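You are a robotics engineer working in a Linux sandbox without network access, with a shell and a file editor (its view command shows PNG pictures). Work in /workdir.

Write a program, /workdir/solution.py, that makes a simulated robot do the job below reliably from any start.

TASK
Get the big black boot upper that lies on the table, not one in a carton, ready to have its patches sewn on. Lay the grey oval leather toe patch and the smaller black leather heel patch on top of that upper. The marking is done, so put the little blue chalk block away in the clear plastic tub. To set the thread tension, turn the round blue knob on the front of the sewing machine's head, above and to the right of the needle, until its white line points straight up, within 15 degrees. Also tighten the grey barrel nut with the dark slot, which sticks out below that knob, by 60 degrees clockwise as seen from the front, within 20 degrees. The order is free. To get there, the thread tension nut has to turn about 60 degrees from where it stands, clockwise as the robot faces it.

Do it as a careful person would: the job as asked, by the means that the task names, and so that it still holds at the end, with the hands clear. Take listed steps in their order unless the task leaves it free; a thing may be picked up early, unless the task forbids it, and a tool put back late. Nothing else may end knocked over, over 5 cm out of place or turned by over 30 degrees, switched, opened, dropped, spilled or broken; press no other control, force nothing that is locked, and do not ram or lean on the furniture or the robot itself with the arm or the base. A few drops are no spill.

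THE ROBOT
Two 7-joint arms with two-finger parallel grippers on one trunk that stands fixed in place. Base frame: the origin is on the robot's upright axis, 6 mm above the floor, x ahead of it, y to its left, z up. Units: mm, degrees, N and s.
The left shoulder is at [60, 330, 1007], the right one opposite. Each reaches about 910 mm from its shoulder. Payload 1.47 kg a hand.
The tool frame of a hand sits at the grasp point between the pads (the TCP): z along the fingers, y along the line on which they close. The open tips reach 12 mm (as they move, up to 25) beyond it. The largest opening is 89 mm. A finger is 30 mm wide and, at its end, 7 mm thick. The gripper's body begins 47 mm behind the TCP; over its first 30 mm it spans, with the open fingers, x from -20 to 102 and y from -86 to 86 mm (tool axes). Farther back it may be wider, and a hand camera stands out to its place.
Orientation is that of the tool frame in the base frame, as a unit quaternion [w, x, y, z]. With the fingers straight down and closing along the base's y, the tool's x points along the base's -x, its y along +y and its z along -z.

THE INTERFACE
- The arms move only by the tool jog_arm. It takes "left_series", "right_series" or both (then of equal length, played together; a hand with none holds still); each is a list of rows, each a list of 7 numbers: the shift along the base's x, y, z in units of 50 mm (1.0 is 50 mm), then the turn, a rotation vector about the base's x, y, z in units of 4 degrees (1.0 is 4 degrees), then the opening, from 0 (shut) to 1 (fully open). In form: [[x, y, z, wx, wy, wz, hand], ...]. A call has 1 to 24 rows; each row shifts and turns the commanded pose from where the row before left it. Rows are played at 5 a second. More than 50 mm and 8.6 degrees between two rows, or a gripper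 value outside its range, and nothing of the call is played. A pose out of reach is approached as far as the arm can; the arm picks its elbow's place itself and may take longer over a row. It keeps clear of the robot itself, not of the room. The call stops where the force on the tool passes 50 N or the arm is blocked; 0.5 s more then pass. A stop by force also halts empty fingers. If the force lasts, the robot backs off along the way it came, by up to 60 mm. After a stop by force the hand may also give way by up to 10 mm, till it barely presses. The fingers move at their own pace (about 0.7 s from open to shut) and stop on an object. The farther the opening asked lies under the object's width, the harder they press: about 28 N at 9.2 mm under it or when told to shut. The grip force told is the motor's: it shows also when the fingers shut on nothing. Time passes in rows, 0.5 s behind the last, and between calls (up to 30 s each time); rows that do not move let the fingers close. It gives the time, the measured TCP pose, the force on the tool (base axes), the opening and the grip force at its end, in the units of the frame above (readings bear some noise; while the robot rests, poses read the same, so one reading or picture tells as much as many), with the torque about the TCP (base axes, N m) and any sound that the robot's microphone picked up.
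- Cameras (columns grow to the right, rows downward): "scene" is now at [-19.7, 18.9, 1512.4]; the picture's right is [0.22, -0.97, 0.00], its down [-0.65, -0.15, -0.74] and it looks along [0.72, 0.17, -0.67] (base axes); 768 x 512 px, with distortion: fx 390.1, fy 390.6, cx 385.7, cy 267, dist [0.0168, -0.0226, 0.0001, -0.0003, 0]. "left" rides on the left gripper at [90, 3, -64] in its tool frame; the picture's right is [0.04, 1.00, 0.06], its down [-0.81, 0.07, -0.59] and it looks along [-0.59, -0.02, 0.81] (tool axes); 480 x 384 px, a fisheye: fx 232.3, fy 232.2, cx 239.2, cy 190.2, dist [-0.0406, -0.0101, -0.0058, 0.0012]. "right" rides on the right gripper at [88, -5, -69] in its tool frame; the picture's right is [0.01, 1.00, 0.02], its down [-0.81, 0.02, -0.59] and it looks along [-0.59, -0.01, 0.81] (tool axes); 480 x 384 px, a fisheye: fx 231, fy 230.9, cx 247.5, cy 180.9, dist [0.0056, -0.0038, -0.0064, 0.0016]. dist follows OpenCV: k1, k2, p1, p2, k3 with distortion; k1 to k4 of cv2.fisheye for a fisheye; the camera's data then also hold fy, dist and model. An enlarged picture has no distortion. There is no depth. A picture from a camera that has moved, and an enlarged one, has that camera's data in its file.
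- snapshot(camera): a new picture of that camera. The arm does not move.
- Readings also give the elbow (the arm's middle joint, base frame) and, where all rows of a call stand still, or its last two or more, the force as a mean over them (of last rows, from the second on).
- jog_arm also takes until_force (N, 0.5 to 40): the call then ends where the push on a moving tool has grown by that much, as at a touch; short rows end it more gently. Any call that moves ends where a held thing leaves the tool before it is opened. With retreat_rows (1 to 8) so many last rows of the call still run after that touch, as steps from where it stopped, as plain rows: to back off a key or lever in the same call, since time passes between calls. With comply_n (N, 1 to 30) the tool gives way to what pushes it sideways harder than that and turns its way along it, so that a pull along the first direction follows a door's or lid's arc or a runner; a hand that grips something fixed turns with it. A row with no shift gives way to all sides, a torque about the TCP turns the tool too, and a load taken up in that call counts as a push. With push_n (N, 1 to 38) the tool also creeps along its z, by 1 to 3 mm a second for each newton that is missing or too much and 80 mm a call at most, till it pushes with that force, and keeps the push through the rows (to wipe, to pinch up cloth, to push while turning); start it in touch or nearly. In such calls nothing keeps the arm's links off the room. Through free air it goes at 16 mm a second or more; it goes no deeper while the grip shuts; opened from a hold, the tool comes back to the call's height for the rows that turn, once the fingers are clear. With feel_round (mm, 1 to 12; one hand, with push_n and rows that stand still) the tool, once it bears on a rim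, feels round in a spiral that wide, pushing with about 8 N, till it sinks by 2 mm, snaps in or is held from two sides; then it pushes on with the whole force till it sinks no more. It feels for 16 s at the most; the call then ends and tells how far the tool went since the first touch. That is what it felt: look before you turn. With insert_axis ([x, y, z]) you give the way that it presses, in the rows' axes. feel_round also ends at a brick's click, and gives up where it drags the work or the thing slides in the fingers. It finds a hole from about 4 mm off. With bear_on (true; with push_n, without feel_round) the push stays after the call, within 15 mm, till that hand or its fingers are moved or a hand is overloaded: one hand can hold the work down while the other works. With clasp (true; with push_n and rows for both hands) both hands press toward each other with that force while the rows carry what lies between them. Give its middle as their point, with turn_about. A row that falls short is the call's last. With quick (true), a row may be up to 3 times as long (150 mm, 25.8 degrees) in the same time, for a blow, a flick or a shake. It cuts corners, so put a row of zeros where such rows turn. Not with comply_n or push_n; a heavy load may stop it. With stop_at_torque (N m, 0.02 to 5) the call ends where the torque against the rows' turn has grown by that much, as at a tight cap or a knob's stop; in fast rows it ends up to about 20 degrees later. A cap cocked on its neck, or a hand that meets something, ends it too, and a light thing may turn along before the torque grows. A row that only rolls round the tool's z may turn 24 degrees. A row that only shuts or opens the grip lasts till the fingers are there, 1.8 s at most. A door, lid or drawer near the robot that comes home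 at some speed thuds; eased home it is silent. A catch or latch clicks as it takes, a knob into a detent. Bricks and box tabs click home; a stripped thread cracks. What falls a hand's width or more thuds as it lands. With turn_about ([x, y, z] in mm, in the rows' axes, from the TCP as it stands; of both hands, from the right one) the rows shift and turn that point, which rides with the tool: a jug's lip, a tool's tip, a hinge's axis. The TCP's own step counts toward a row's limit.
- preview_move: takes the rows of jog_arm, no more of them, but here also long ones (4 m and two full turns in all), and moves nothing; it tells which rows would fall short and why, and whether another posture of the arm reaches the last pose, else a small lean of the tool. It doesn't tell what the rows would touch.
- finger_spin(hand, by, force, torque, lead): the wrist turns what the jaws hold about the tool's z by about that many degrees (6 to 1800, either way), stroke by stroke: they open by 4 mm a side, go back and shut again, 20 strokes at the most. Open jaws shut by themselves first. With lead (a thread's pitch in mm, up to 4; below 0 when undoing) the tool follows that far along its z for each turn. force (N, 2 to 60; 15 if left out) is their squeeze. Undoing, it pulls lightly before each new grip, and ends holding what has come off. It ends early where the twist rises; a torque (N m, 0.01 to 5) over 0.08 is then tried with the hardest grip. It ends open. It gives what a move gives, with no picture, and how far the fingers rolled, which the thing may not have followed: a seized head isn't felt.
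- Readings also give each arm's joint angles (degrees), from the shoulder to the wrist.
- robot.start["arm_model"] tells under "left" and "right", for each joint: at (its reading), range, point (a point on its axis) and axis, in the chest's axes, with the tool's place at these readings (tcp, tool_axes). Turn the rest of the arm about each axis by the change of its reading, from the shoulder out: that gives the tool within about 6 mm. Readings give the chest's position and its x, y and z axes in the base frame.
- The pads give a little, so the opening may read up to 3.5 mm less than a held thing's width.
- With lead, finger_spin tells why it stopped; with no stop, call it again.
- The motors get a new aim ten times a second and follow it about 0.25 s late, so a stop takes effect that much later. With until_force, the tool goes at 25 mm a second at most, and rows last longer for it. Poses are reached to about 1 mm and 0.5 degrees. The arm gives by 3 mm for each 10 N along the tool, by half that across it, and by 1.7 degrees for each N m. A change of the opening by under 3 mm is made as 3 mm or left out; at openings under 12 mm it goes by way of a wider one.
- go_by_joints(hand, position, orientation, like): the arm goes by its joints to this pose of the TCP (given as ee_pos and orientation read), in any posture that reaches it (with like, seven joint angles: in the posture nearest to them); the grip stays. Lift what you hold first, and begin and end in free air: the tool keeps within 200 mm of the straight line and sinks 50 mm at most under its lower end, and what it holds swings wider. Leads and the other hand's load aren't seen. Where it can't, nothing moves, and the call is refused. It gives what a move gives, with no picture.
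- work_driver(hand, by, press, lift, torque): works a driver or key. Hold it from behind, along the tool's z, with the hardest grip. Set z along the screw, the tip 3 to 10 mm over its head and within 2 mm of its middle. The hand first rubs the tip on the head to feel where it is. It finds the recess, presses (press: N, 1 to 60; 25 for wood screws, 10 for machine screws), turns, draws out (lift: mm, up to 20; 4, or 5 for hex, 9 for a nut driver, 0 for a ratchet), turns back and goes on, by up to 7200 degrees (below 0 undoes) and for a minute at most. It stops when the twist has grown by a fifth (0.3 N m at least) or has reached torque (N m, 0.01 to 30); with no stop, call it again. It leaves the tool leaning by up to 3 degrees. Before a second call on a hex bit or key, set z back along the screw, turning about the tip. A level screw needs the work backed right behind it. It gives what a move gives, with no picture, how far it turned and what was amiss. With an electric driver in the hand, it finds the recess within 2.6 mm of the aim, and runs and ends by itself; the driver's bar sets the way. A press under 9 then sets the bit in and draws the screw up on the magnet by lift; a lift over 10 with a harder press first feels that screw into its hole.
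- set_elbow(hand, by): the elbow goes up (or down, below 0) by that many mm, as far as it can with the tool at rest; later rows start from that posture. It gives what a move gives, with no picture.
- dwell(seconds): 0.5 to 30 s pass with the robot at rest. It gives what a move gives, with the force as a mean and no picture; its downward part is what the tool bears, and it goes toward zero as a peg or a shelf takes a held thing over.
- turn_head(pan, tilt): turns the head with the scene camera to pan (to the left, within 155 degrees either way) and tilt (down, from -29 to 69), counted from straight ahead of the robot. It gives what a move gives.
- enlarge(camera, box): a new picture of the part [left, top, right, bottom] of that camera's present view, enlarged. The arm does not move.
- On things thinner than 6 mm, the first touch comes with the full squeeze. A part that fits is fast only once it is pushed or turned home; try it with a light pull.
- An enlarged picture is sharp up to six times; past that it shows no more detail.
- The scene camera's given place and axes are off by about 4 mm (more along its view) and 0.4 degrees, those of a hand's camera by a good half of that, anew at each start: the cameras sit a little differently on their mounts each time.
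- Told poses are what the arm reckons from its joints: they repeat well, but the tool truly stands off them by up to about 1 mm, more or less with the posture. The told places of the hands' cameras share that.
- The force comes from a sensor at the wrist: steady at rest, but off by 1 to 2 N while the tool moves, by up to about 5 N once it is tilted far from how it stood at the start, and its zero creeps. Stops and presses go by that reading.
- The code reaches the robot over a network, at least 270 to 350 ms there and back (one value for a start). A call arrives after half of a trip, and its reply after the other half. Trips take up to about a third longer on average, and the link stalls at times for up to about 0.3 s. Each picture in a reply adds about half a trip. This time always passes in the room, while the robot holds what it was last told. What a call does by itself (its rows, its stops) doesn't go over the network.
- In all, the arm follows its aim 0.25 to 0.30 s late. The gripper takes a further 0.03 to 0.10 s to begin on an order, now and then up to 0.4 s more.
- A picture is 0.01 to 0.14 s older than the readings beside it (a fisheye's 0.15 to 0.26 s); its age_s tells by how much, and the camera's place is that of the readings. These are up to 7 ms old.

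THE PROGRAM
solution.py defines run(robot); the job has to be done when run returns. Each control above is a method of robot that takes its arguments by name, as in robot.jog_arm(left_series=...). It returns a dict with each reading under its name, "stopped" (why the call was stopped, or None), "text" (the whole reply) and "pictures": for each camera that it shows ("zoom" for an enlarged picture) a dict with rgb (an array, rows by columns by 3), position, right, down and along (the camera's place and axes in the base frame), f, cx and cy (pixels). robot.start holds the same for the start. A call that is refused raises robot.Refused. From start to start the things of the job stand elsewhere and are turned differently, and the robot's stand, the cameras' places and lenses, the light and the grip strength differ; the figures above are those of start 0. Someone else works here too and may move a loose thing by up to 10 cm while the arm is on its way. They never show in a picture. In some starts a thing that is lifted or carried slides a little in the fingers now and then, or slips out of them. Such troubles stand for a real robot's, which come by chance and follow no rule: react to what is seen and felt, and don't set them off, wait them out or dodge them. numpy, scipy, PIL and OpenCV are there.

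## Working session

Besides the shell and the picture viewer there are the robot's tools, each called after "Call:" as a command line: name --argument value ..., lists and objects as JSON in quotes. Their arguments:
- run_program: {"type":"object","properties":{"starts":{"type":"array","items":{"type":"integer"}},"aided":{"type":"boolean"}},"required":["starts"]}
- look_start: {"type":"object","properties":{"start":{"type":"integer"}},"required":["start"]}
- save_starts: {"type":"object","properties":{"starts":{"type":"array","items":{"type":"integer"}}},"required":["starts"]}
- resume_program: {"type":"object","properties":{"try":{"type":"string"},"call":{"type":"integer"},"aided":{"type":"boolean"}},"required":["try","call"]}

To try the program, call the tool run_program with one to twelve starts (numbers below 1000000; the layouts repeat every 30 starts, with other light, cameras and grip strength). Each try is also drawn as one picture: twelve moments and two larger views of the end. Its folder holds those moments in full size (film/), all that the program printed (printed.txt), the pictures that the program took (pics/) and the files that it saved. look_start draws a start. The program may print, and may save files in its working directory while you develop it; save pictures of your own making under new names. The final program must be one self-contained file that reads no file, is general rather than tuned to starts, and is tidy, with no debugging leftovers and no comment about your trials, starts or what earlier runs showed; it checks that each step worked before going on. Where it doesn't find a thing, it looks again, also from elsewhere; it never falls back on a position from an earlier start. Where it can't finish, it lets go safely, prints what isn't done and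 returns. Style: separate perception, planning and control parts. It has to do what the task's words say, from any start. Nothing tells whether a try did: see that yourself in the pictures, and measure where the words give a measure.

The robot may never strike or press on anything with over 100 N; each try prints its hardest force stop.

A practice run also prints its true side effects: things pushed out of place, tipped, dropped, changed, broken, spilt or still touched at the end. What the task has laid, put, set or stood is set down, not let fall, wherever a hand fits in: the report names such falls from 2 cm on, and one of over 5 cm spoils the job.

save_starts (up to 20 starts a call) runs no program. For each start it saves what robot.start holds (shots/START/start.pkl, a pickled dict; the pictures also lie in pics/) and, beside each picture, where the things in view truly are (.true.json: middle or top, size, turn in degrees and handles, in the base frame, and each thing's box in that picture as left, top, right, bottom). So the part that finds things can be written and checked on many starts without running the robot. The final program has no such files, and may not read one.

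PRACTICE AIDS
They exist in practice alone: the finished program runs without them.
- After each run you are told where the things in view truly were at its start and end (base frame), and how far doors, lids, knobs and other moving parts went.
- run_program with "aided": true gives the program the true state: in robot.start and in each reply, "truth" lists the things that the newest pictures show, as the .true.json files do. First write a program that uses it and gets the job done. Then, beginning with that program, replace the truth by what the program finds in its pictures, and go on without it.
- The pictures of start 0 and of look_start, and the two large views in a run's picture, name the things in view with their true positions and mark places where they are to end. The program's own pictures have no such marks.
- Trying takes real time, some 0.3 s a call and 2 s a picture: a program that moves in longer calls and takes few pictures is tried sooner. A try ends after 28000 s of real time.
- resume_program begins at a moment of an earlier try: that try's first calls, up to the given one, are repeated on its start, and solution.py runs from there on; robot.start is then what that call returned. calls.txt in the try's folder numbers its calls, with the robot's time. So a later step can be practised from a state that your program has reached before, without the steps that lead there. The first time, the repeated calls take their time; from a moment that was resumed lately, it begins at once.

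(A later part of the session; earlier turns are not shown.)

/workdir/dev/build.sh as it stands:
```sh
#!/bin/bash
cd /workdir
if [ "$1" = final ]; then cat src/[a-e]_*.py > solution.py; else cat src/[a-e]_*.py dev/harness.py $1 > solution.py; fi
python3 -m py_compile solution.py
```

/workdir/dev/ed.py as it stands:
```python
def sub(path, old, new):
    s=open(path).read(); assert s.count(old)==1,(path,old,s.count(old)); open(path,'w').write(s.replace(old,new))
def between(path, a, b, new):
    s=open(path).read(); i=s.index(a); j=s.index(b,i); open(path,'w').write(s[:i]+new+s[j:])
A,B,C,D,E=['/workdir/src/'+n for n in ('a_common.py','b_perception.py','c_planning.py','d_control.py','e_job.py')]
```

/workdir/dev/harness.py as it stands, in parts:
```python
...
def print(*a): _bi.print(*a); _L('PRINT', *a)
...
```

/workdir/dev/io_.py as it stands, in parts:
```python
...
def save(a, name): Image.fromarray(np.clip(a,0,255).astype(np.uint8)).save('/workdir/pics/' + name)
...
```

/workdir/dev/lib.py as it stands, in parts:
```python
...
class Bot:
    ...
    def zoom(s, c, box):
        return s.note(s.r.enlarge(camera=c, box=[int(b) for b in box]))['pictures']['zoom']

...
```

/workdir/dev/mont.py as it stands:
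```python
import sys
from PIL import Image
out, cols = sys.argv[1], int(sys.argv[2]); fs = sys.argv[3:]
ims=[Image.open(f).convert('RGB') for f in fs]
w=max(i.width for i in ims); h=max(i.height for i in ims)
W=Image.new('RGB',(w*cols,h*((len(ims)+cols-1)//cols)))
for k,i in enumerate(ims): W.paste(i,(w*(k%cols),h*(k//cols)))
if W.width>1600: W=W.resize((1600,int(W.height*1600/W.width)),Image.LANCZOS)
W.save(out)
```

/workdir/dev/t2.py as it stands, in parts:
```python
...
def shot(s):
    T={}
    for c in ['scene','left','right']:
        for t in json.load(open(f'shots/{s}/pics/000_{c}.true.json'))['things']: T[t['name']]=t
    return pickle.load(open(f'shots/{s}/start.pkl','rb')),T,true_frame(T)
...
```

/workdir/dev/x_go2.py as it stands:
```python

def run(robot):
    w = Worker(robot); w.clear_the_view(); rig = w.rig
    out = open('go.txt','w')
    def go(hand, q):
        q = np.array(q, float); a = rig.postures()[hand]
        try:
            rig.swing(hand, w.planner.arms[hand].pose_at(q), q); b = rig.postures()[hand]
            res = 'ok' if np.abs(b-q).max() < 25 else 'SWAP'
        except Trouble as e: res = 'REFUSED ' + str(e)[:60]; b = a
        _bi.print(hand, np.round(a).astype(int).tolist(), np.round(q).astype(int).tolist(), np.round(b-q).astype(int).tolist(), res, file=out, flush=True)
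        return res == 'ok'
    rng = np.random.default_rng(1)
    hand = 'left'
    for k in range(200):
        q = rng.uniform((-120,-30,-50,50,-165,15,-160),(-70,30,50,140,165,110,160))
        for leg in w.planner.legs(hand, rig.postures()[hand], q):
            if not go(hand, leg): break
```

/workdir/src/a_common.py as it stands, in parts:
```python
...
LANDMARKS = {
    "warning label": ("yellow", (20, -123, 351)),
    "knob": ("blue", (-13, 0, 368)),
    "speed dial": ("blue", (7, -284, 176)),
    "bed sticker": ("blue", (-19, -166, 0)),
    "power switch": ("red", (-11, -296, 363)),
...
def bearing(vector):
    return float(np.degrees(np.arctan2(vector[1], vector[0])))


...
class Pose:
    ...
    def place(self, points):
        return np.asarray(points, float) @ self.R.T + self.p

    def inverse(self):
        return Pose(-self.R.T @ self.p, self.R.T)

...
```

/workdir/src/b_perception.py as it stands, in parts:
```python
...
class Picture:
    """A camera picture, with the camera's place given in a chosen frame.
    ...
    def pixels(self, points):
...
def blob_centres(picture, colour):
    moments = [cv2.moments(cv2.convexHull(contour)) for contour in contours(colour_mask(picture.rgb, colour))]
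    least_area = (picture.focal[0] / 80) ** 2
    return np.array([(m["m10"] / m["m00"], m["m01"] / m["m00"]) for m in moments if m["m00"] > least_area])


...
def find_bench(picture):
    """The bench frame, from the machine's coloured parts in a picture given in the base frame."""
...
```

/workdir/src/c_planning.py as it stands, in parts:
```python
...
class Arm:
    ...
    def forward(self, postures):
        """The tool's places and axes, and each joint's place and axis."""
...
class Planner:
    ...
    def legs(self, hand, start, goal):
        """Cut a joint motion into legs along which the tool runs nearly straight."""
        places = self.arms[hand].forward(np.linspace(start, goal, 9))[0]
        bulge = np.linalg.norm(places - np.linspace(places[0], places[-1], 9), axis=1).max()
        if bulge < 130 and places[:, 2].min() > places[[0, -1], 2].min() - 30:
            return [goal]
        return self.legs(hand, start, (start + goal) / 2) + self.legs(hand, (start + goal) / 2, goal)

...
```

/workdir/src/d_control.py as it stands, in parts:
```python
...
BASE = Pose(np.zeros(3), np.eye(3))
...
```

```bash
cd /workdir && ls runs/020_start17/pics | head -8; cat > dev/t10.py <<'E'
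import sys; args=sys.argv[1:]; exec(open('dev/t2.py').read().split("if __name__")[0])
from PIL import Image
np.set_printoptions(precision=1)
def load(f):
    d=json.load(open(f[:-4]+'.json')); d['rgb']=np.array(Image.open(f).convert('RGB')); return d
if __name__=='__main__':
  for r in args:
    s=int(r.split('start')[1].strip('/'))%30
    d,T,F=shot(s)
    z=sorted(glob.glob(r+'/pics/*zoom.png'))[0]; sc=[f for f in sorted(glob.glob(r+'/pics/*scene.png')) if f<z][-1]
    out=[]
    for f in (sc,z):
        p=Picture(load(f),BASE); b=find_bench(p)
        if b is None: out.append(None); continue
        e=F.inverse()@b; 
        n=[len(blob_centres(p,c)) for c in ('yellow','blue','red')]
        miss=[min(np.linalg.norm(blob_centres(p,c)-p.pixels(b.place(pt)),axis=1))/p.focal[0]*800 if len(blob_centres(p,c)) else 99 for c,pt in LANDMARKS.values()]
        out.append('%s yaw %.1f %s %s'%(e.p,bearing(e.R[:,0]),n,np.array(miss)))
    print(r,*out,sep='  |  ')
E
ls shots; python3 dev/t10.py runs/018_start* runs/019_start* runs/020_start*
```

```text
000_left.json
000_left.png
000_right.json
000_right.png
000_scene.json
000_scene.png
011_scene.json
011_scene.png
0
1
10
11
12
13
14
15
16
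17
18
19
2
3
4
5
6
7
8
9
runs/018_start1  |  [13.9 -4.   3.2] yaw -0.4 [2, 5, 3] [1.6 1.2 0.9 1.4 1.4]  |  [12.  -4.5  4.1] yaw -0.3 [2, 5, 3] [1.9 1.3 0.8 1.4 1.5]
runs/018_start10  |  [10.6 -3.  -5.8] yaw -0.2 [5, 11, 2] [3.  0.1 0.7 2.5 1.1]  |  [10.5 -3.5 -6.3] yaw -0.4 [2, 6, 2] [2.7 0.5 1.2 2.4 1.3]
runs/018_start15  |  [ 7.9 -2.3 -0.9] yaw -0.3 [3, 6, 5] [1.7 0.8 0.8 1.1 1.3]  |  [ 5.6 -2.4  0.3] yaw -0.4 [2, 6, 3] [1.7 0.9 0.7 1.3 1.5]
runs/018_start2  |  [-3.9 -1.4  0.5] yaw 0.0 [2, 6, 4] [2.5 0.8 1.4 0.7 1.4]  |  [-4.8 -1.9  1.3] yaw -0.1 [2, 5, 3] [2.  0.6 1.2 0.7 0.9]
runs/018_start5  |  [ 7.3 -3.5 -0.8] yaw 0.3 [2, 7, 3] [1.3 1.6 0.6 1.4 0.9]  |  [ 6.7 -4.6 -0.5] yaw 0.2 [2, 5, 2] [1.5 2.2 0.5 1.4 0.7]
runs/018_start6  |  [ 4.7 -4.7 -2. ] yaw 0.1 [1, 6, 3] [1.8 0.6 0.9 0.8 1.1]  |  [ 4.3 -5.5 -2.4] yaw -0.1 [2, 5, 2] [1.8 0.7 1.1 0.6 1. ]
runs/019_start15  |  [ 7.9 -2.3 -0.9] yaw -0.3 [3, 6, 5] [1.7 0.8 0.8 1.1 1.3]  |  [ 5.6 -2.4  0.3] yaw -0.4 [2, 6, 3] [1.7 0.9 0.7 1.3 1.5]
runs/019_start2  |  [-5.2 -1.2  1.2] yaw 0.2 [2, 6, 4] [2.5 1.  1.6 0.6 1.3]  |  [-5.3 -1.9  1.5] yaw -0.1 [2, 5, 3] [2.  0.6 1.3 0.7 1. ]
runs/019_start5  |  [ 7.3 -3.5 -0.8] yaw 0.3 [2, 7, 3] [1.3 1.6 0.6 1.4 0.9]  |  [ 6.7 -4.6 -0.5] yaw 0.2 [2, 5, 2] [1.5 2.2 0.5 1.4 0.7]
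runs/019_start7  |  [ 3.1 -2.2  1.2] yaw -0.9 [6, 5, 3] [1.6 1.4 0.4 1.7 1.4]  |  [ 3.9 -2.5 -0.4] yaw -0.7 [2, 5, 2] [1.7 0.8 1.  0.9 1.2]
runs/020_start11  |  [-3.8 -3.5  3.1] yaw -0.0 [5, 8, 3] [2.8 1.4 1.2 1.1 1.5]  |  [-3.9 -3.9  2.4] yaw -0.3 [2, 5, 3] [1.5 0.9 0.6 0.8 1. ]
runs/020_start12  |  [ 4.4 -6.2 -2.4] yaw 0.2 [2, 6, 3] [1.5 2.5 0.8 1.3 0.7]  |  [ 3.1 -6.1 -1.8] yaw 0.3 [2, 4, 3] [1.8 2.4 0.5 1.2 0.7]
runs/020_start13  |  [ 8.1 -0.3 -2.6] yaw 0.1 [3, 6, 3] [1.6 0.5 0.3 1.  1.1]  |  [ 6.8 -1.  -2.3] yaw 0.2 [2, 5, 3] [1.5 0.9 0.6 0.8 1. ]
runs/020_start14  |  [-1.7 -6.3  3.9] yaw -0.2 [2, 6, 3] [3.2 1.1 0.7 1.4 1.2]  |  [-2.1 -6.4  3.4] yaw -0.2 [2, 5, 3] [2.3 0.9 0.7 0.9 1. ]
runs/020_start16  |  [10.7 -1.6  1.5] yaw -0.3 [11, 5, 3] [2.1 1.5 1.2 1.6 1.7]  |  [ 8.2 -1.1  1.9] yaw 0.3 [2, 5, 3] [2.6 0.6 1.5 1.6 1.7]
runs/020_start17  |  [14.5 -1.9 -4.3] yaw -0.9 [4, 8, 1] [  1.5   0.9   0.6   0.3 128.3]  |  [22.4 -4.1 -8.7] yaw -2.3 [2, 5, 1] [  1.1   1.2   2.5   0.5 113.9]
runs/020_start18  |  [1.5 2.2 2.4] yaw 0.9 [4, 8, 4] [1.8 0.9 0.6 1.1 1.2]  |  [2.9 1.3 1. ] yaw 0.7 [2, 5, 3] [1.6 1.4 0.4 0.9 0.9]
runs/020_start19  |  [ 7.4 -0.6 -6.1] yaw -0.2 [3, 7, 3] [1.6 0.9 0.7 0.8 1. ]  |  [ 6.4 -0.9 -6. ] yaw -0.1 [2, 5, 3] [1.7 0.7 0.7 0.8 1.1]
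runs/020_start8  |  [1.9 9.6 1.3] yaw -0.1 [4, 8, 2] [2.4 0.2 1.4 2.2 1.8]  |  [ 4.3  8.6 -0.1] yaw -0.7 [2, 5, 2] [1.8 0.2 1.3 1.7 1.7]
runs/020_start9  |  [ 9.1 -1.7 -4.2] yaw 0.5 [3, 8, 3] [1.6 1.5 0.6 1.1 1. ]  |  [11.7 -2.7 -6.3] yaw 0.0 [2, 5, 3] [1.3 1.7 0.2 1.  0.8]
```

Call:
save_starts --starts '[30,31,32,33,34,35,36,37,38,39,40,41,42,43,44,45,46,47,48,49]'

```text
shots/30: start.pkl, pics/000_scene.true.json, pics/000_right.true.json, pics/000_left.true.json
shots/31: start.pkl, pics/000_scene.true.json, pics/000_right.true.json, pics/000_left.true.json
shots/32: start.pkl, pics/000_scene.true.json, pics/000_right.true.json, pics/000_left.true.json
shots/33: start.pkl, pics/000_scene.true.json, pics/000_right.true.json, pics/000_left.true.json
shots/34: start.pkl, pics/000_scene.true.json, pics/000_right.true.json, pics/000_left.true.json
shots/35: start.pkl, pics/000_scene.true.json, pics/000_right.true.json, pics/000_left.true.json
shots/36: start.pkl, pics/000_scene.true.json, pics/000_right.true.json, pics/000_left.true.json
shots/37: start.pkl, pics/000_scene.true.json, pics/000_right.true.json, pics/000_left.true.json
shots/38: start.pkl, pics/000_scene.true.json, pics/000_right.true.json, pics/000_left.true.json
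shots/39: start.pkl, pics/000_scene.true.json, pics/000_right.true.json, pics/000_left.true.json
shots/40: start.pkl, pics/000_scene.true.json, pics/000_right.true.json, pics/000_left.true.json
shots/41: start.pkl, pics/000_scene.true.json, pics/000_right.true.json, pics/000_left.true.json
shots/42: start.pkl, pics/000_scene.true.json, pics/000_right.true.json, pics/000_left.true.json
shots/43: start.pkl, pics/000_scene.true.json, pics/000_right.true.json, pics/000_left.true.json
shots/44: start.pkl, pics/000_scene.true.json, pics/000_right.true.json, pics/000_left.true.json
shots/45: start.pkl, pics/000_scene.true.json, pics/000_right.true.json, pics/000_left.true.json
shots/46: start.pkl, pics/000_scene.true.json, pics/000_right.true.json, pics/000_left.true.json
shots/47: start.pkl, pics/000_scene.true.json, pics/000_right.true.json, pics/000_left.true.json
shots/48: start.pkl, pics/000_scene.true.json, pics/000_right.true.json, pics/000_left.true.json
shots/49: start.pkl, pics/000_scene.true.json, pics/000_right.true.json, pics/000_left.true.json
```

```bash
cd /workdir && python3 dev/mont.py /tmp/m.png 2 $(for r in 020_start17 020_start16 020_start8 019_start7; do ls runs/$r/pics/*zoom.png | head -1; done)
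```

```text
(no output)
```

View /tmp/m.png

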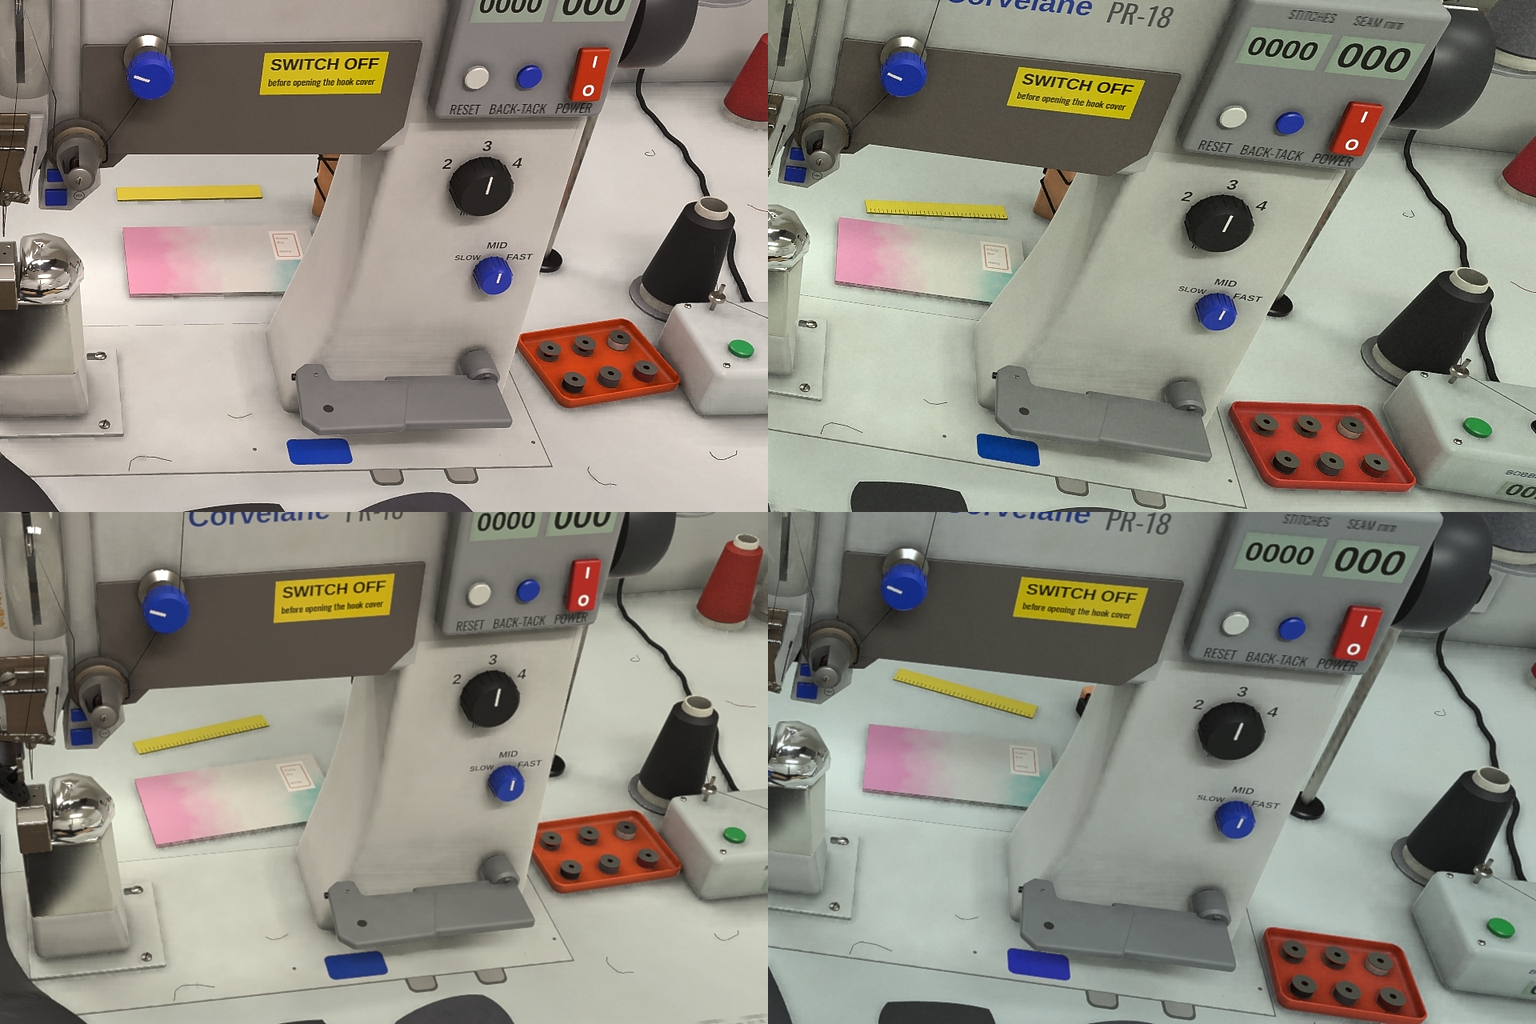

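Call:
save_starts --starts '[60,61,62,63,64,65,66,67,68,69,70,71,72,73,74,75,76,77,78,79]'

```text
shots/60: start.pkl, pics/000_scene.true.json, pics/000_right.true.json, pics/000_left.true.json
shots/61: start.pkl, pics/000_scene.true.json, pics/000_right.true.json, pics/000_left.true.json
shots/62: start.pkl, pics/000_scene.true.json, pics/000_right.true.json, pics/000_left.true.json
shots/63: start.pkl, pics/000_scene.true.json, pics/000_right.true.json, pics/000_left.true.json
shots/64: start.pkl, pics/000_scene.true.json, pics/000_right.true.json, pics/000_left.true.json
shots/65: start.pkl, pics/000_scene.true.json, pics/000_right.true.json, pics/000_left.true.json
shots/66: start.pkl, pics/000_scene.true.json, pics/000_right.true.json, pics/000_left.true.json
shots/67: start.pkl, pics/000_scene.true.json, pics/000_right.true.json, pics/000_left.true.json
shots/68: start.pkl, pics/000_scene.true.json, pics/000_right.true.json, pics/000_left.true.json
shots/69: start.pkl, pics/000_scene.true.json, pics/000_right.true.json, pics/000_left.true.json
shots/70: start.pkl, pics/000_scene.true.json, pics/000_right.true.json, pics/000_left.true.json
shots/71: start.pkl, pics/000_scene.true.json, pics/000_right.true.json, pics/000_left.true.json
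shots/72: start.pkl, pics/000_scene.true.json, pics/000_right.true.json, pics/000_left.true.json
shots/73: start.pkl, pics/000_scene.true.json, pics/000_right.true.json, pics/000_left.true.json
shots/74: start.pkl, pics/000_scene.true.json, pics/000_right.true.json, pics/000_left.true.json
shots/75: start.pkl, pics/000_scene.true.json, pics/000_right.true.json, pics/000_left.true.json
shots/76: start.pkl, pics/000_scene.true.json, pics/000_right.true.json, pics/000_left.true.json
shots/77: start.pkl, pics/000_scene.true.json, pics/000_right.true.json, pics/000_left.true.json
shots/78: start.pkl, pics/000_scene.true.json, pics/000_right.true.json, pics/000_left.true.json
shots/79: start.pkl, pics/000_scene.true.json, pics/000_right.true.json, pics/000_left.true.json
```

Call:
save_starts --starts '[90,91,92,93,94,95,96,97,98,99,100,101,102,103,104,105,106,107,108,109]'

```text
shots/90: start.pkl, pics/000_scene.true.json, pics/000_right.true.json, pics/000_left.true.json
shots/91: start.pkl, pics/000_scene.true.json, pics/000_right.true.json, pics/000_left.true.json
shots/92: start.pkl, pics/000_scene.true.json, pics/000_right.true.json, pics/000_left.true.json
shots/93: start.pkl, pics/000_scene.true.json, pics/000_right.true.json, pics/000_left.true.json
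shots/94: start.pkl, pics/000_scene.true.json, pics/000_right.true.json, pics/000_left.true.json
shots/95: start.pkl, pics/000_scene.true.json, pics/000_right.true.json, pics/000_left.true.json
shots/96: start.pkl, pics/000_scene.true.json, pics/000_right.true.json, pics/000_left.true.json
shots/97: start.pkl, pics/000_scene.true.json, pics/000_right.true.json, pics/000_left.true.json
shots/98: start.pkl, pics/000_scene.true.json, pics/000_right.true.json, pics/000_left.true.json
shots/99: start.pkl, pics/000_scene.true.json, pics/000_right.true.json, pics/000_left.true.json
shots/100: start.pkl, pics/000_scene.true.json, pics/000_right.true.json, pics/000_left.true.json
shots/101: start.pkl, pics/000_scene.true.json, pics/000_right.true.json, pics/000_left.true.json
shots/102: start.pkl, pics/000_scene.true.json, pics/000_right.true.json, pics/000_left.true.json
shots/103: start.pkl, pics/000_scene.true.json, pics/000_right.true.json, pics/000_left.true.json
shots/104: start.pkl, pics/000_scene.true.json, pics/000_right.true.json, pics/000_left.true.json
shots/105: start.pkl, pics/000_scene.true.json, pics/000_right.true.json, pics/000_left.true.json
shots/106: start.pkl, pics/000_scene.true.json, pics/000_right.true.json, pics/000_left.true.json
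shots/107: start.pkl, pics/000_scene.true.json, pics/000_right.true.json, pics/000_left.true.json
shots/108: start.pkl, pics/000_scene.true.json, pics/000_right.true.json, pics/000_left.true.json
shots/109: start.pkl, pics/000_scene.true.json, pics/000_right.true.json, pics/000_left.true.json
```

Call:
save_starts --starts '[120,121,122,123,124,125,126,127,128,129,130,131,132,133,134,135,136,137,138,139]'

```text
shots/120: start.pkl, pics/000_scene.true.json, pics/000_right.true.json, pics/000_left.true.json
shots/121: start.pkl, pics/000_scene.true.json, pics/000_right.true.json, pics/000_left.true.json
shots/122: start.pkl, pics/000_scene.true.json, pics/000_right.true.json, pics/000_left.true.json
shots/123: start.pkl, pics/000_scene.true.json, pics/000_right.true.json, pics/000_left.true.json
shots/124: start.pkl, pics/000_scene.true.json, pics/000_right.true.json, pics/000_left.true.json
shots/125: start.pkl, pics/000_scene.true.json, pics/000_right.true.json, pics/000_left.true.json
shots/126: start.pkl, pics/000_scene.true.json, pics/000_right.true.json, pics/000_left.true.json
shots/127: start.pkl, pics/000_scene.true.json, pics/000_right.true.json, pics/000_left.true.json
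shots/128: start.pkl, pics/000_scene.true.json, pics/000_right.true.json, pics/000_left.true.json
shots/129: start.pkl, pics/000_scene.true.json, pics/000_right.true.json, pics/000_left.true.json
shots/130: start.pkl, pics/000_scene.true.json, pics/000_right.true.json, pics/000_left.true.json
shots/131: start.pkl, pics/000_scene.true.json, pics/000_right.true.json, pics/000_left.true.json
shots/132: start.pkl, pics/000_scene.true.json, pics/000_right.true.json, pics/000_left.true.json
shots/133: start.pkl, pics/000_scene.true.json, pics/000_right.true.json, pics/000_left.true.json
shots/134: start.pkl, pics/000_scene.true.json, pics/000_right.true.json, pics/000_left.true.json
shots/135: start.pkl, pics/000_scene.true.json, pics/000_right.true.json, pics/000_left.true.json
shots/136: start.pkl, pics/000_scene.true.json, pics/000_right.true.json, pics/000_left.true.json
shots/137: start.pkl, pics/000_scene.true.json, pics/000_right.true.json, pics/000_left.true.json
shots/138: start.pkl, pics/000_scene.true.json, pics/000_right.true.json, pics/000_left.true.json
shots/139: start.pkl, pics/000_scene.true.json, pics/000_right.true.json, pics/000_left.true.json
```

```bash
cd /workdir && cat > dev/t11.py <<'E'
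import sys,os; exec(open('dev/t2.py').read().split("if __name__")[0])
from PIL import Image, ImageDraw
np.set_printoptions(precision=2)
S=sorted(int(x) for x in os.listdir('shots'))
items=[('label',(20,-123,351),14),('knob',(-19,0,368),14),('speed',(7,-284,176),14),('sticker',(-19,-166,0),14),('power',(-11,-296,363),14),('toe',(-104,-228,0),14),('heel',(-104,-78,0),14),('chalk',None,14),('upper',(20,220,30),14),('table',(-100,-330,0),14)]
W=Image.new('RGB',(5*(len(items)*28+30),20*28),'white'); D=ImageDraw.Draw(W)
for s in S:
    d,T,F=shot(s); p=Picture(d['pictures']['scene'],F)
    x0=(s//30)*(len(items)*28+30); y0=(s%30)*28; D.text((x0+4,y0+8),str(s),fill='black')
    for k,(n,pt,r) in enumerate(items):
        if pt is None:
            if 'blue chalk holder' not in T: continue
            pt=F.inverse().place(T['blue chalk holder']['centre'])
        u,v=p.pixels(np.array(pt,float)).round().astype(int)
        W.paste(Image.fromarray(np.uint8(p.rgb)).crop((u-7,v-7,u+7,v+7)).resize((28,28)),(x0+28+k*28,y0))
W.save('/tmp/m.png')
E
python3 dev/t11.py
```

```text
(no output)
```

View /tmp/m.png

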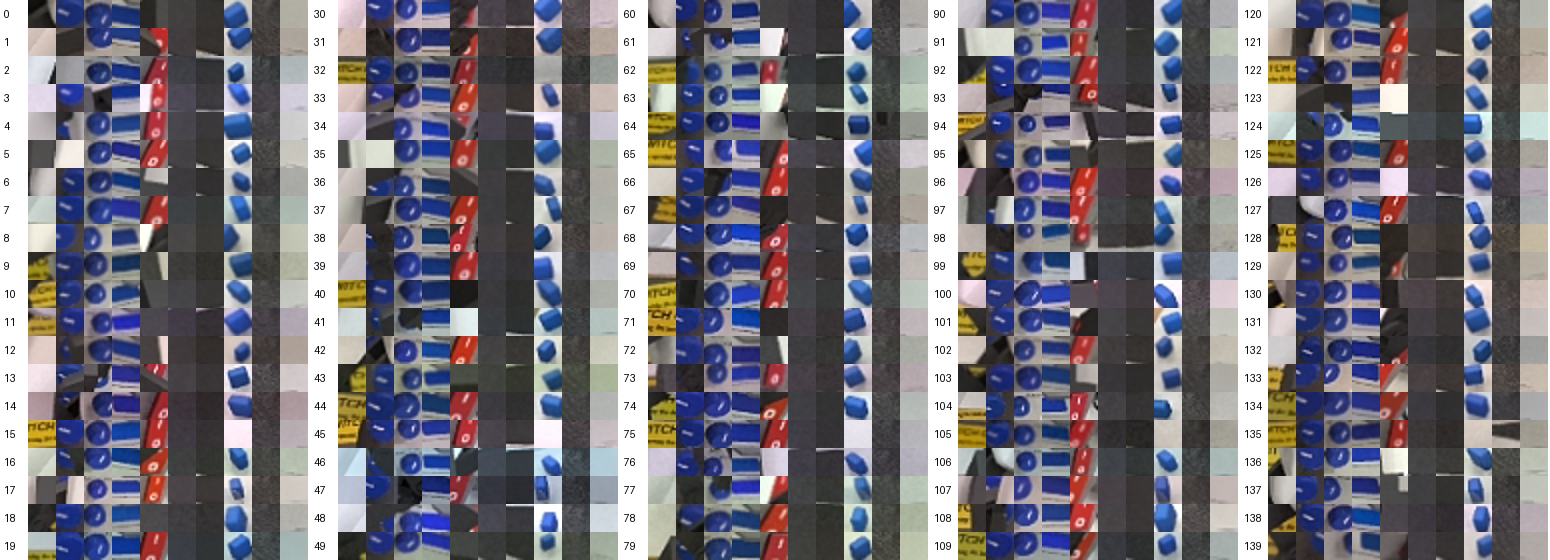

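```bash
cd /workdir && cat > dev/t12.py <<'E'
import sys,os; exec(open('dev/t2.py').read().split("if __name")[0])
np.set_printoptions(precision=2)
S=sorted(int(x) for x in os.listdir('shots'))
items=[('label',(20,-123,351),'y'),('knob',(-19,0,368),'b'),('speed',(7,-284,176),'b'),('sticker',(-19,-166,0),'b'),('power',(-11,-296,363),'r'),('chalk',None,'b')]
R={n:[] for n,_,_ in items}; L=[]
for s in S:
    d,T,F=shot(s); p=Picture(d['pictures']['scene'],F)
    if s%30 in (0,2,15,17): print(s,F.inverse().p,round(bearing(F.inverse().R[:,0]),1),d['head pan, tilt'], [F.inverse().place(T[n]['centre']).round() for n in ('clear tub','blue chalk holder','grey toe patch') if n in T])
    for n,pt,c in items:
        if pt is None:
            if 'blue chalk holder' not in T: continue
            pt=F.inverse().place(T['blue chalk holder']['centre'])
        u,v=p.pixels(np.array(pt,float)).round().astype(int)
        a=(cv2.GaussianBlur(p.rgb,(0,0),0.7)+4)[max(v-7,0):v+7,max(u-7,0):u+7].reshape(-1,3); r,g,b=a.T
        m={'y':(g>1.5*b)&(r>70),'b':b>1.4*r,'r':r>1.7*g}[c]
        if m.sum()>30: r,g,b=np.median(a[m],0); R[n].append((r/g,g/b,b/r,b/g,max(r,b)))
for n in R: A=np.array(R[n]); print(n,len(A),'r/g g/b b/r b/g max',A.min(0),A.max(0))
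E
python3 dev/t12.py
```

```text
0 [-676.58   45.77 -754.  ] -0.6 [12.9, 42.1] [array([148., 475.,  40.]), array([-109.,  518.,   15.]), array([-104., -227.,    1.])]
2 [-710.94   28.03 -768.  ] -46.1 [56.0, 39.9] [array([ 35., 557.,  39.]), array([146., 473.,  14.]), array([-104., -228.,    1.])]
15 [-698.41   28.02 -750.  ] -52.1 [44.8, 43.1] [array([243., 554.,  38.]), array([-83., 435.,  14.]), array([-104., -228.,    1.])]
17 [-684.66   68.15 -754.  ] -6.4 [4.7, 43.1] [array([-22., 505.,  39.]), array([ 87., 514.,  15.]), array([-104., -228.,    1.])]
30 [-676.66   44.48 -754.  ] -0.5 [-4.9, 48.7] [array([147., 474.,  40.]), array([-110.,  517.,   15.]), array([-104., -228.,    1.])]
32 [-710.94   28.03 -768.  ] -46.1 [48.5, 39.9] [array([ 35., 557.,  39.]), array([146., 473.,  14.]), array([-104., -228.,    1.])]
45 [-698.41   28.02 -750.  ] -52.1 [46.0, 49.3] [array([243., 554.,  38.]), array([-83., 435.,  14.]), array([-104., -228.,    1.])]
47 [-684.66   68.15 -754.  ] -6.4 [13.6, 39.2] [array([-22., 505.,  39.]), array([ 87., 514.,  15.]), array([-104., -228.,    1.])]
60 [-676.66   44.48 -754.  ] -0.5 [-5.9, 50.7] [array([147., 474.,  40.]), array([-110.,  517.,   15.]), array([-104., -228.,    1.])]
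62 [-710.94   28.03 -768.  ] -46.1 [39.7, 41.8] [array([ 35., 557.,  39.]), array([146., 473.,  14.]), array([-104., -228.,    1.])]
75 [-698.41   28.02 -750.  ] -52.1 [55.5, 40.8] [array([243., 554.,  38.]), array([-83., 435.,  14.]), array([-104., -228.,    1.])]
77 [-684.66   68.15 -754.  ] -6.4 [2.8, 48.4] [array([-22., 505.,  39.]), array([ 87., 514.,  15.]), array([-104., -228.,    1.])]
90 [-676.66   44.48 -754.  ] -0.5 [5.5, 39.7] [array([147., 474.,  40.]), array([-110.,  517.,   15.]), array([-104., -228.,    1.])]
92 [-710.94   28.03 -768.  ] -46.1 [50.4, 47.8] [array([ 35., 557.,  39.]), array([146., 473.,  14.]), array([-104., -228.,    1.])]
105 [-698.41   28.02 -750.  ] -52.1 [62.2, 44.2] [array([243., 554.,  38.]), array([-83., 435.,  14.]), array([-104., -228.,    1.])]
107 [-684.66   68.15 -754.  ] -6.4 [16.3, 42.1] [array([-22., 505.,  39.]), array([ 87., 514.,  15.]), array([-104., -228.,    1.])]
120 [-676.66   44.48 -754.  ] -0.5 [13.7, 44.8] [array([147., 474.,  40.]), array([-110.,  517.,   15.]), array([-104., -228.,    1.])]
122 [-710.94   28.03 -768.  ] -46.1 [45.2, 37.6] [array([ 35., 557.,  39.]), array([146., 473.,  14.]), array([-104., -228.,    1.])]
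135 [-698.44   27.28 -750.  ] -52.1 [45.2, 42.0] [array([242., 555.,  38.]), array([-83., 435.,  14.]), array([-104., -228.,    1.])]
137 [-684.66   68.15 -754.  ] -6.4 [9.2, 39.3] [array([-22., 505.,  39.]), array([ 87., 514.,  15.]), array([-104., -228.,    1.])]
label 35 r/g g/b b/r b/g max [  1.06   1.73   0.13   0.16 118.41] [  1.29   6.24   0.48   0.58 184.59]
knob 77 r/g g/b b/r b/g max [ 0.64  0.35  1.77  1.73 80.55] [  0.99   0.58   4.11   2.89 157.88]
speed 93 r/g g/b b/r b/g max [ 0.69  0.41  1.91  1.67 96.9 ] [  1.02   0.6    3.23   2.44 155.76]
sticker 100 r/g g/b b/r b/g max [ 0.26  0.25  2.55  1.63 92.08] [  1.04   0.61   9.11   4.01 205.82]
power 58 r/g g/b b/r b/g max [  2.3    0.83   0.19   0.64 130.79] [  3.49   1.56   0.47   1.2  194.26]
chalk 94 r/g g/b b/r b/g max [  0.53   0.52   1.79   1.38 110.44] [  0.87   0.73   3.46   1.91 207.04]
```

```bash
cd /workdir && python3 - <<'E'
s=open('dev/t12.py').read()
s=s.replace("    if s%30 in (0,2,15,17)","    if 0")
s=s.replace("    for n,pt,c in items:","    im=cv2.GaussianBlur(p.rgb,(0,0),0.7)+4; hues=im/im.mean(-1,keepdims=True); pale=(np.ptp(hues,axis=-1)<0.4)&(im.mean(-1)>np.percentile(im.mean(-1),70)); im=im/np.median(hues[pale],axis=0)\n    for n,pt,c in items:")
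s=s.replace("a=(cv2.GaussianBlur(p.rgb,(0,0),0.7)+4)[","a=im[")
s=s.replace("A.min(0),A.max(0))","A.min(0),np.sort(A,0)[1],A.max(0))")
open('dev/t12.py','w').write(s)
E
python3 dev/t12.py
```

```text
label 35 r/g g/b b/r b/g max [  1.09   1.73   0.14   0.17 114.64] [  1.1    2.17   0.19   0.22 128.62] [  1.23   5.97   0.51   0.58 179.3 ]
knob 77 r/g g/b b/r b/g max [ 0.67  0.35  1.8   1.71 80.86] [ 0.68  0.36  1.93  1.77 81.95] [  0.95   0.59   3.86   2.85 153.75]
speed 94 r/g g/b b/r b/g max [ 0.73  0.43  2.01  1.77 83.77] [ 0.73  0.44  2.09  1.77 97.25] [  0.96   0.56   3.06   2.31 154.4 ]
sticker 100 r/g g/b b/r b/g max [ 0.24  0.24  2.59  1.69 98.95] [  0.29   0.29   2.66   1.77 101.48] [  1.     0.59   9.33   4.17 203.68]
power 57 r/g g/b b/r b/g max [  2.31   0.84   0.21   0.69 135.83] [  2.32   0.87   0.24   0.69 141.1 ] [  3.61   1.46   0.47   1.19 194.51]
chalk 94 r/g g/b b/r b/g max [  0.53   0.53   1.95   1.43 115.04] [  0.54   0.53   1.97   1.44 118.09] [  0.8    0.7    3.6    1.9  206.16]
```

```bash
cd /workdir && sed -n 358,364p runs/020_start14/log.txt | cut -c1-150; ls runs/020_start14/pics | tail -22 | grep png | tr '\n' ' '
```

```text
  > plan_overview Plan(left q[ 72.  18.   0.  84. -39.  73.  86.] Pose([-240. -160.  330.] z[ 0.62  0.   -0.79] x[0.79 0.   0.62]) .. Pose([-240. -160
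  > route [[ 71.6  17.5   0.   83.7 -38.8  72.8  86.3]] (0.0s) 
187 t=361 go_ l [-239.8 -159.9  330.7] F [0.1, 0.5, -0.1] w 88.8 q [ 70  18   2  84 -39  73  87]  
188 t=362 jog l [-239.4 -159.4  329.4] F [0.1, 0.2, 0.1] w 88.8 q [ 70  18   2  84 -39  73  87]  
189 snapshot {'camera': 'left'}
  > find_loose_leather [Sheet([10.6 71.8] h87 a956)] (0.4s) 
  > loose_in [Sheet([10.6 71.8] h87 a956)] (0.4s) 
203_right.png 206_right.png 208_right.png 221_left.png 222_left.png 223_zoom.png 226_left.png 230_left.png 231_left.png 232_zoom.png 235_left.png 
```

```bash
cd /workdir && python3 -c "
from PIL import Image
Image.open('runs/020_start14/pics/226_left.png').resize((960,768),Image.LANCZOS).save('/tmp/m.png')"
```

```text
(no output)
```

View /tmp/m.png

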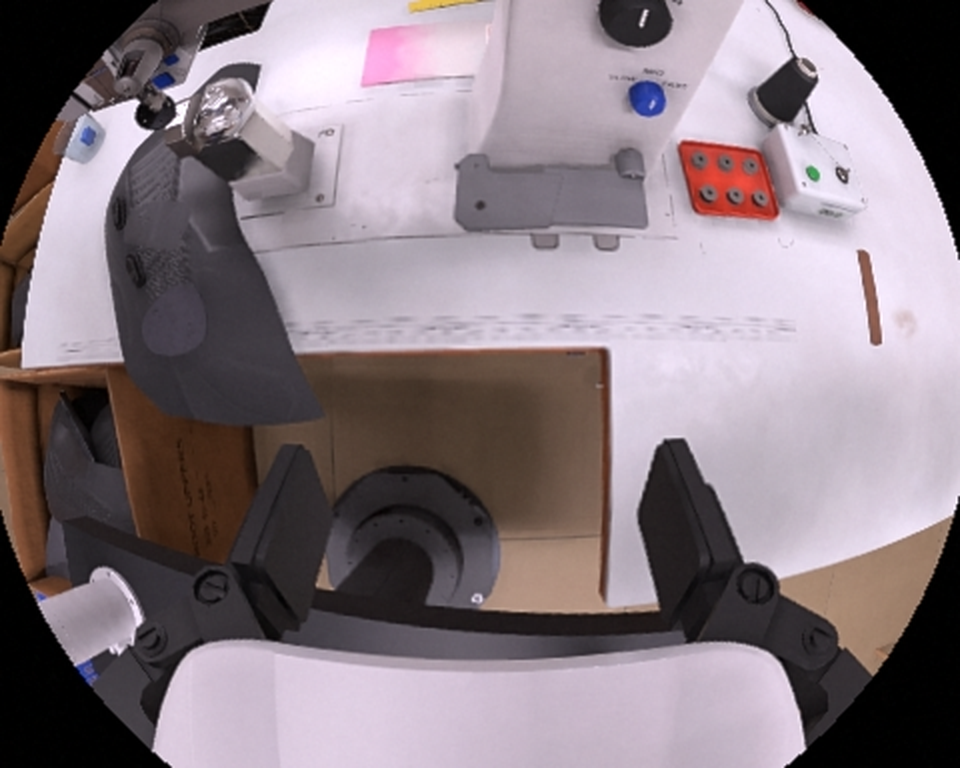

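```bash
cd /workdir && cat > /tmp/q.py <<'E'
import sys; sys.argv=['x']; exec(open('dev/t10.py').read().split("if __name__==")[0].replace('split("if __name__")','split("if __na"+"me__")'))
rows=[]
for r in sorted(glob.glob('runs/018_start*')+glob.glob('runs/019_start*')+glob.glob('runs/020_start*')):
    s=int(r.split('start')[1])%30
    if s==17: continue
    z=sorted(glob.glob(r+'/pics/*zoom.png'))[0]; p=Picture(load(z),BASE); b=find_bench(p); p=Picture(load(z),b)
    c=blob_centres(p,'blue'); u=p.pixels(np.array([-8,-257,360.])); k=c[np.linalg.norm(c-u,axis=1).argmin()]
    rows.append((p,k))
f=optimize.least_squares(lambda x:np.concatenate([p.pixels(x)-k for p,k in rows]),[-8,-257,360.],loss='cauchy')
print(f.x,np.abs(f.fun).max())
E
python3 /tmp/q.py
python3 - <<'E'
import sys; sys.path.insert(0,'dev')
from ed import *
sub(C,'''        """Cut a joint motion into legs along which the tool runs nearly straight."""
        places = self.arms[hand].forward(np.linspace(start, goal, 9))[0]
        bulge = np.linalg.norm(places - np.linspace(places[0], places[-1], 9), axis=1).max()
        if bulge < 130 and places[:, 2].min() > places[[0, -1], 2].min() - 30:
''','''        """Cut a joint motion into legs along which the tool runs nearly straight and the wrist turns little."""
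        places = self.arms[hand].forward(np.linspace(start, goal, 9))[0]
        bulge = np.linalg.norm(places - np.linspace(places[0], places[-1], 9), axis=1).max()
        sag = places[[0, -1], 2].min() - places[:, 2].min()
        if bulge < 130 and sag < 30 and np.abs(goal - start)[4:6].max() < 40:
''')
E
sed -i 's/range(200)/range(130)/; s/(-120,-30,-50,50,-165,15,-160)/(-120,-30,-50,50,-165,25,-160)/' dev/x_go2.py; dev/build.sh dev/x_go2.py
```

```text
[  -9.1 -256.8  361.3] 1.8851241370626752
```

Call:
run_program --starts '[9]' --aided true

```text
start 9: the program ran to its end; ended at 1123 s after 553 calls; force stops 0; side effects: none; picture: runs/027_start9/film.png
truly, at the start (base frame, mm): grey toe patch middle [580.0, -322.0, 767.0], its own corners [[552.0, -368.0, 767.0], [619.0, -360.0, 767.0], [597.0, -277.0, 767.0], [553.0, -282.0, 767.0]], 100% lying open; boot upper at the machine middle [685.0, 124.0, 784.0], its own corners [[452.0, 169.0, 712.0], [458.0, -82.0, 725.0], [939.0, 72.0, 771.0], [808.0, 273.0, 767.0]], 93% lying open; black heel patch middle [575.0, -172.0, 767.0], its own corners [[547.0, -216.0, 767.0], [606.0, -214.0, 767.0], [595.0, -128.0, 767.0], [551.0, -129.0, 767.0]], 100% lying open; blue chalk holder middle [692.0, 365.0, 780.0], turned -74.0 degrees; clear tub middle [851.0, 393.0, 804.0], turned 136.0 degrees; blue pre-tension knob middle [664.0, -90.0, 1134.0], turned to -70.0 degrees (shut -90.0, open 90.0); thread tension nut middle [663.0, -44.0, 1063.0], turned to 0.0 degrees (shut -90.0, open 90.0); counter reset key middle [677.0, -311.0, 1126.0], slid to -0.0 (shut 0.0, open 2.0); back-tack key middle [679.0, -347.0, 1126.0], slid to -0.0 (shut 0.0, open 2.0); power switch middle [678.0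, -386.0, 1129.0], turned to 12.0 degrees (shut -12.0, open 12.0); half-stitch key middle [687.0, -27.0, 1038.0], slid to -0.0 (shut 0.0, open 2.0); large stitch key middle [687.0, -28.0, 1019.0], slid to -0.0 (shut 0.0, open 2.0); stitch length dial middle [692.0, -343.0, 1026.0], turned to 0.0 degrees (shut -60.0, open 60.0)
truly, at the end (base frame, mm): grey toe patch middle [580.0, -322.0, 767.0], its own corners [[552.0, -368.0, 767.0], [619.0, -360.0, 767.0], [597.0, -277.0, 767.0], [553.0, -282.0, 767.0]], 100% lying open; boot upper at the machine middle [685.0, 124.0, 784.0], its own corners [[452.0, 169.0, 712.0], [458.0, -82.0, 725.0], [939.0, 72.0, 771.0], [808.0, 273.0, 767.0]], 93% lying open; black heel patch middle [575.0, -172.0, 767.0], its own corners [[547.0, -216.0, 767.0], [606.0, -214.0, 767.0], [595.0, -128.0, 767.0], [551.0, -129.0, 767.0]], 100% lying open; blue chalk holder middle [692.0, 365.0, 780.0], turned -74.0 degrees; clear tub middle [851.0, 393.0, 804.0], turned 136.0 degrees; blue pre-tension knob middle [664.0, -90.0, 1134.0], turned to -70.0 degrees (shut -90.0, open 90.0); thread tension nut middle [663.0, -44.0, 1063.0], turned to 0.0 degrees (shut -90.0, open 90.0)
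truly, parts that move: blue pre-tension knob turns from -90 (shut) to 90 (open) degrees: -70 at the start, -70 to -70 on the way, -70 at the end; thread tension nut turns from -90 (shut) to 90 (open) degrees: 0 at the start, 0 to 0 on the way, 0 at the end; counter reset key slides from 0 (shut) to 2 (open) mm: -0 at the start, -0 to -0 on the way, -0 at the end; back-tack key slides from 0 (shut) to 2 (open) mm: -0 at the start, -0 to -0 on the way, -0 at the end; power switch turns from -12 (shut) to 12 (open) degrees: 12 at the start, 12 to 12 on the way, 12 at the end; half-stitch key slides from 0 (shut) to 2 (open) mm: -0 at the start, -0 to -0 on the way, -0 at the end; large stitch key slides from 0 (shut) to 2 (open) mm: -0 at the start, -0 to -0 on the way, -0 at the end; stitch length dial turns from -60 (shut) to 60 (open) degrees: 0 at the start, 0 to 0 on the way, 0 at the end
```

```bash
cd /workdir && d=$(ls -d runs/*_start9 | tail -1); echo $d; grep -v ' ok' $d/go.txt | cut -c1-150; grep -c ' ok' $d/go.txt
```

```text
runs/027_start9
left [-79, -2, -10, 118, 9, 62, -14] [-103, -1, 25, 124, 31, 65, -34] [31, 0, -31, 0, -1, 0, 0] SWAP
left [-95, 10, 5, 78, 38, 61, 102] [-112, -1, 39, 88, 30, 27, 56] [28, 0, -28, 0, -1, 0, 0] SWAP
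left [-99, 8, -5, 85, 84, 68, 86] [-101, 14, 15, 89, 121, 79, 99] [-21, 3, 26, 0, -6, -5, -2] SWAP
left [-75, 1, 6, 117, 36, 72, 58] [-96, -1, 37, 127, 67, 77, 84] [27, 0, -27, 0, -1, 0, 0] SWAP
left [-96, 5, -1, 81, -158, 64, -115] [-99, -2, 38, 78, -158, 95, -140] [27, 0, -26, 0, -1, 0, 0] SWAP
left [-81, 3, 26, 100, 127, 71, 60] [-102, 22, 41, 107, 159, 87, 106] [20, -19, -15, -7, -32, -16, -46] REFUSED go_by_joints was refused: it found no 
541
```

```bash
cd /workdir; ls -ld --time-style=full-iso runs/02[1-9]* | cut -c30-; ls -l --time-style=full-iso src dev | cut -c25- | sort -k2,3 | tail -16; cat src/[a-e]_*.py > /tmp/now.py; diff <(sed '/dev harness/,$d' runs/020_start8/solution.py) /tmp/now.py
```

```text
 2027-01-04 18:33:37.410253536 +0000 runs/021_start9
 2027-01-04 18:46:58.606287330 +0000 runs/022_start9
 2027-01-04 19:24:01.746381098 +0000 runs/027_start9
  377 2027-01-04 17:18:57.306064573 +0000 ed.py
 3612 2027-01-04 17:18:57.323265980 +0000 harness.py
 1479 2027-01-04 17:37:08.505380483 +0000 t7.py
  5462 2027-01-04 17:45:36.056987262 +0000 d_control.py
  847 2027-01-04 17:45:36.062132006 +0000 t8.py
 19882 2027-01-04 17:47:33.815001409 +0000 b_perception.py
  7787 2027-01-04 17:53:24.145587605 +0000 a_common.py
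 2404 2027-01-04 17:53:24.145925645 +0000 t2.py
 1781 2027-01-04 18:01:57.085319318 +0000 t9.py
 17892 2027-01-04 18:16:45.888614559 +0000 e_job.py
 1321 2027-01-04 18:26:56.254407186 +0000 x_go.py
  970 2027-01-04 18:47:25.930288482 +0000 t10.py
 1048 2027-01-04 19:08:21.086341422 +0000 t11.py
 1358 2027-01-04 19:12:26.523916406 +0000 t12.py
 21630 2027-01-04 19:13:05.241309009 +0000 c_planning.py
  860 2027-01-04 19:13:05.246343672 +0000 x_go2.py
896c896
<         """Cut a joint motion into legs along which the tool runs nearly straight."""
---
>         """Cut a joint motion into legs along which the tool runs nearly straight and the wrist turns little."""
899c899,900
<         if bulge < 130 and places[:, 2].min() > places[[0, -1], 2].min() - 30:
---
>         sag = places[[0, -1], 2].min() - places[:, 2].min()
>         if bulge < 130 and sag < 30 and np.abs(goal - start)[4:6].max() < 40:
1537,1538d1537
< 
< 
```

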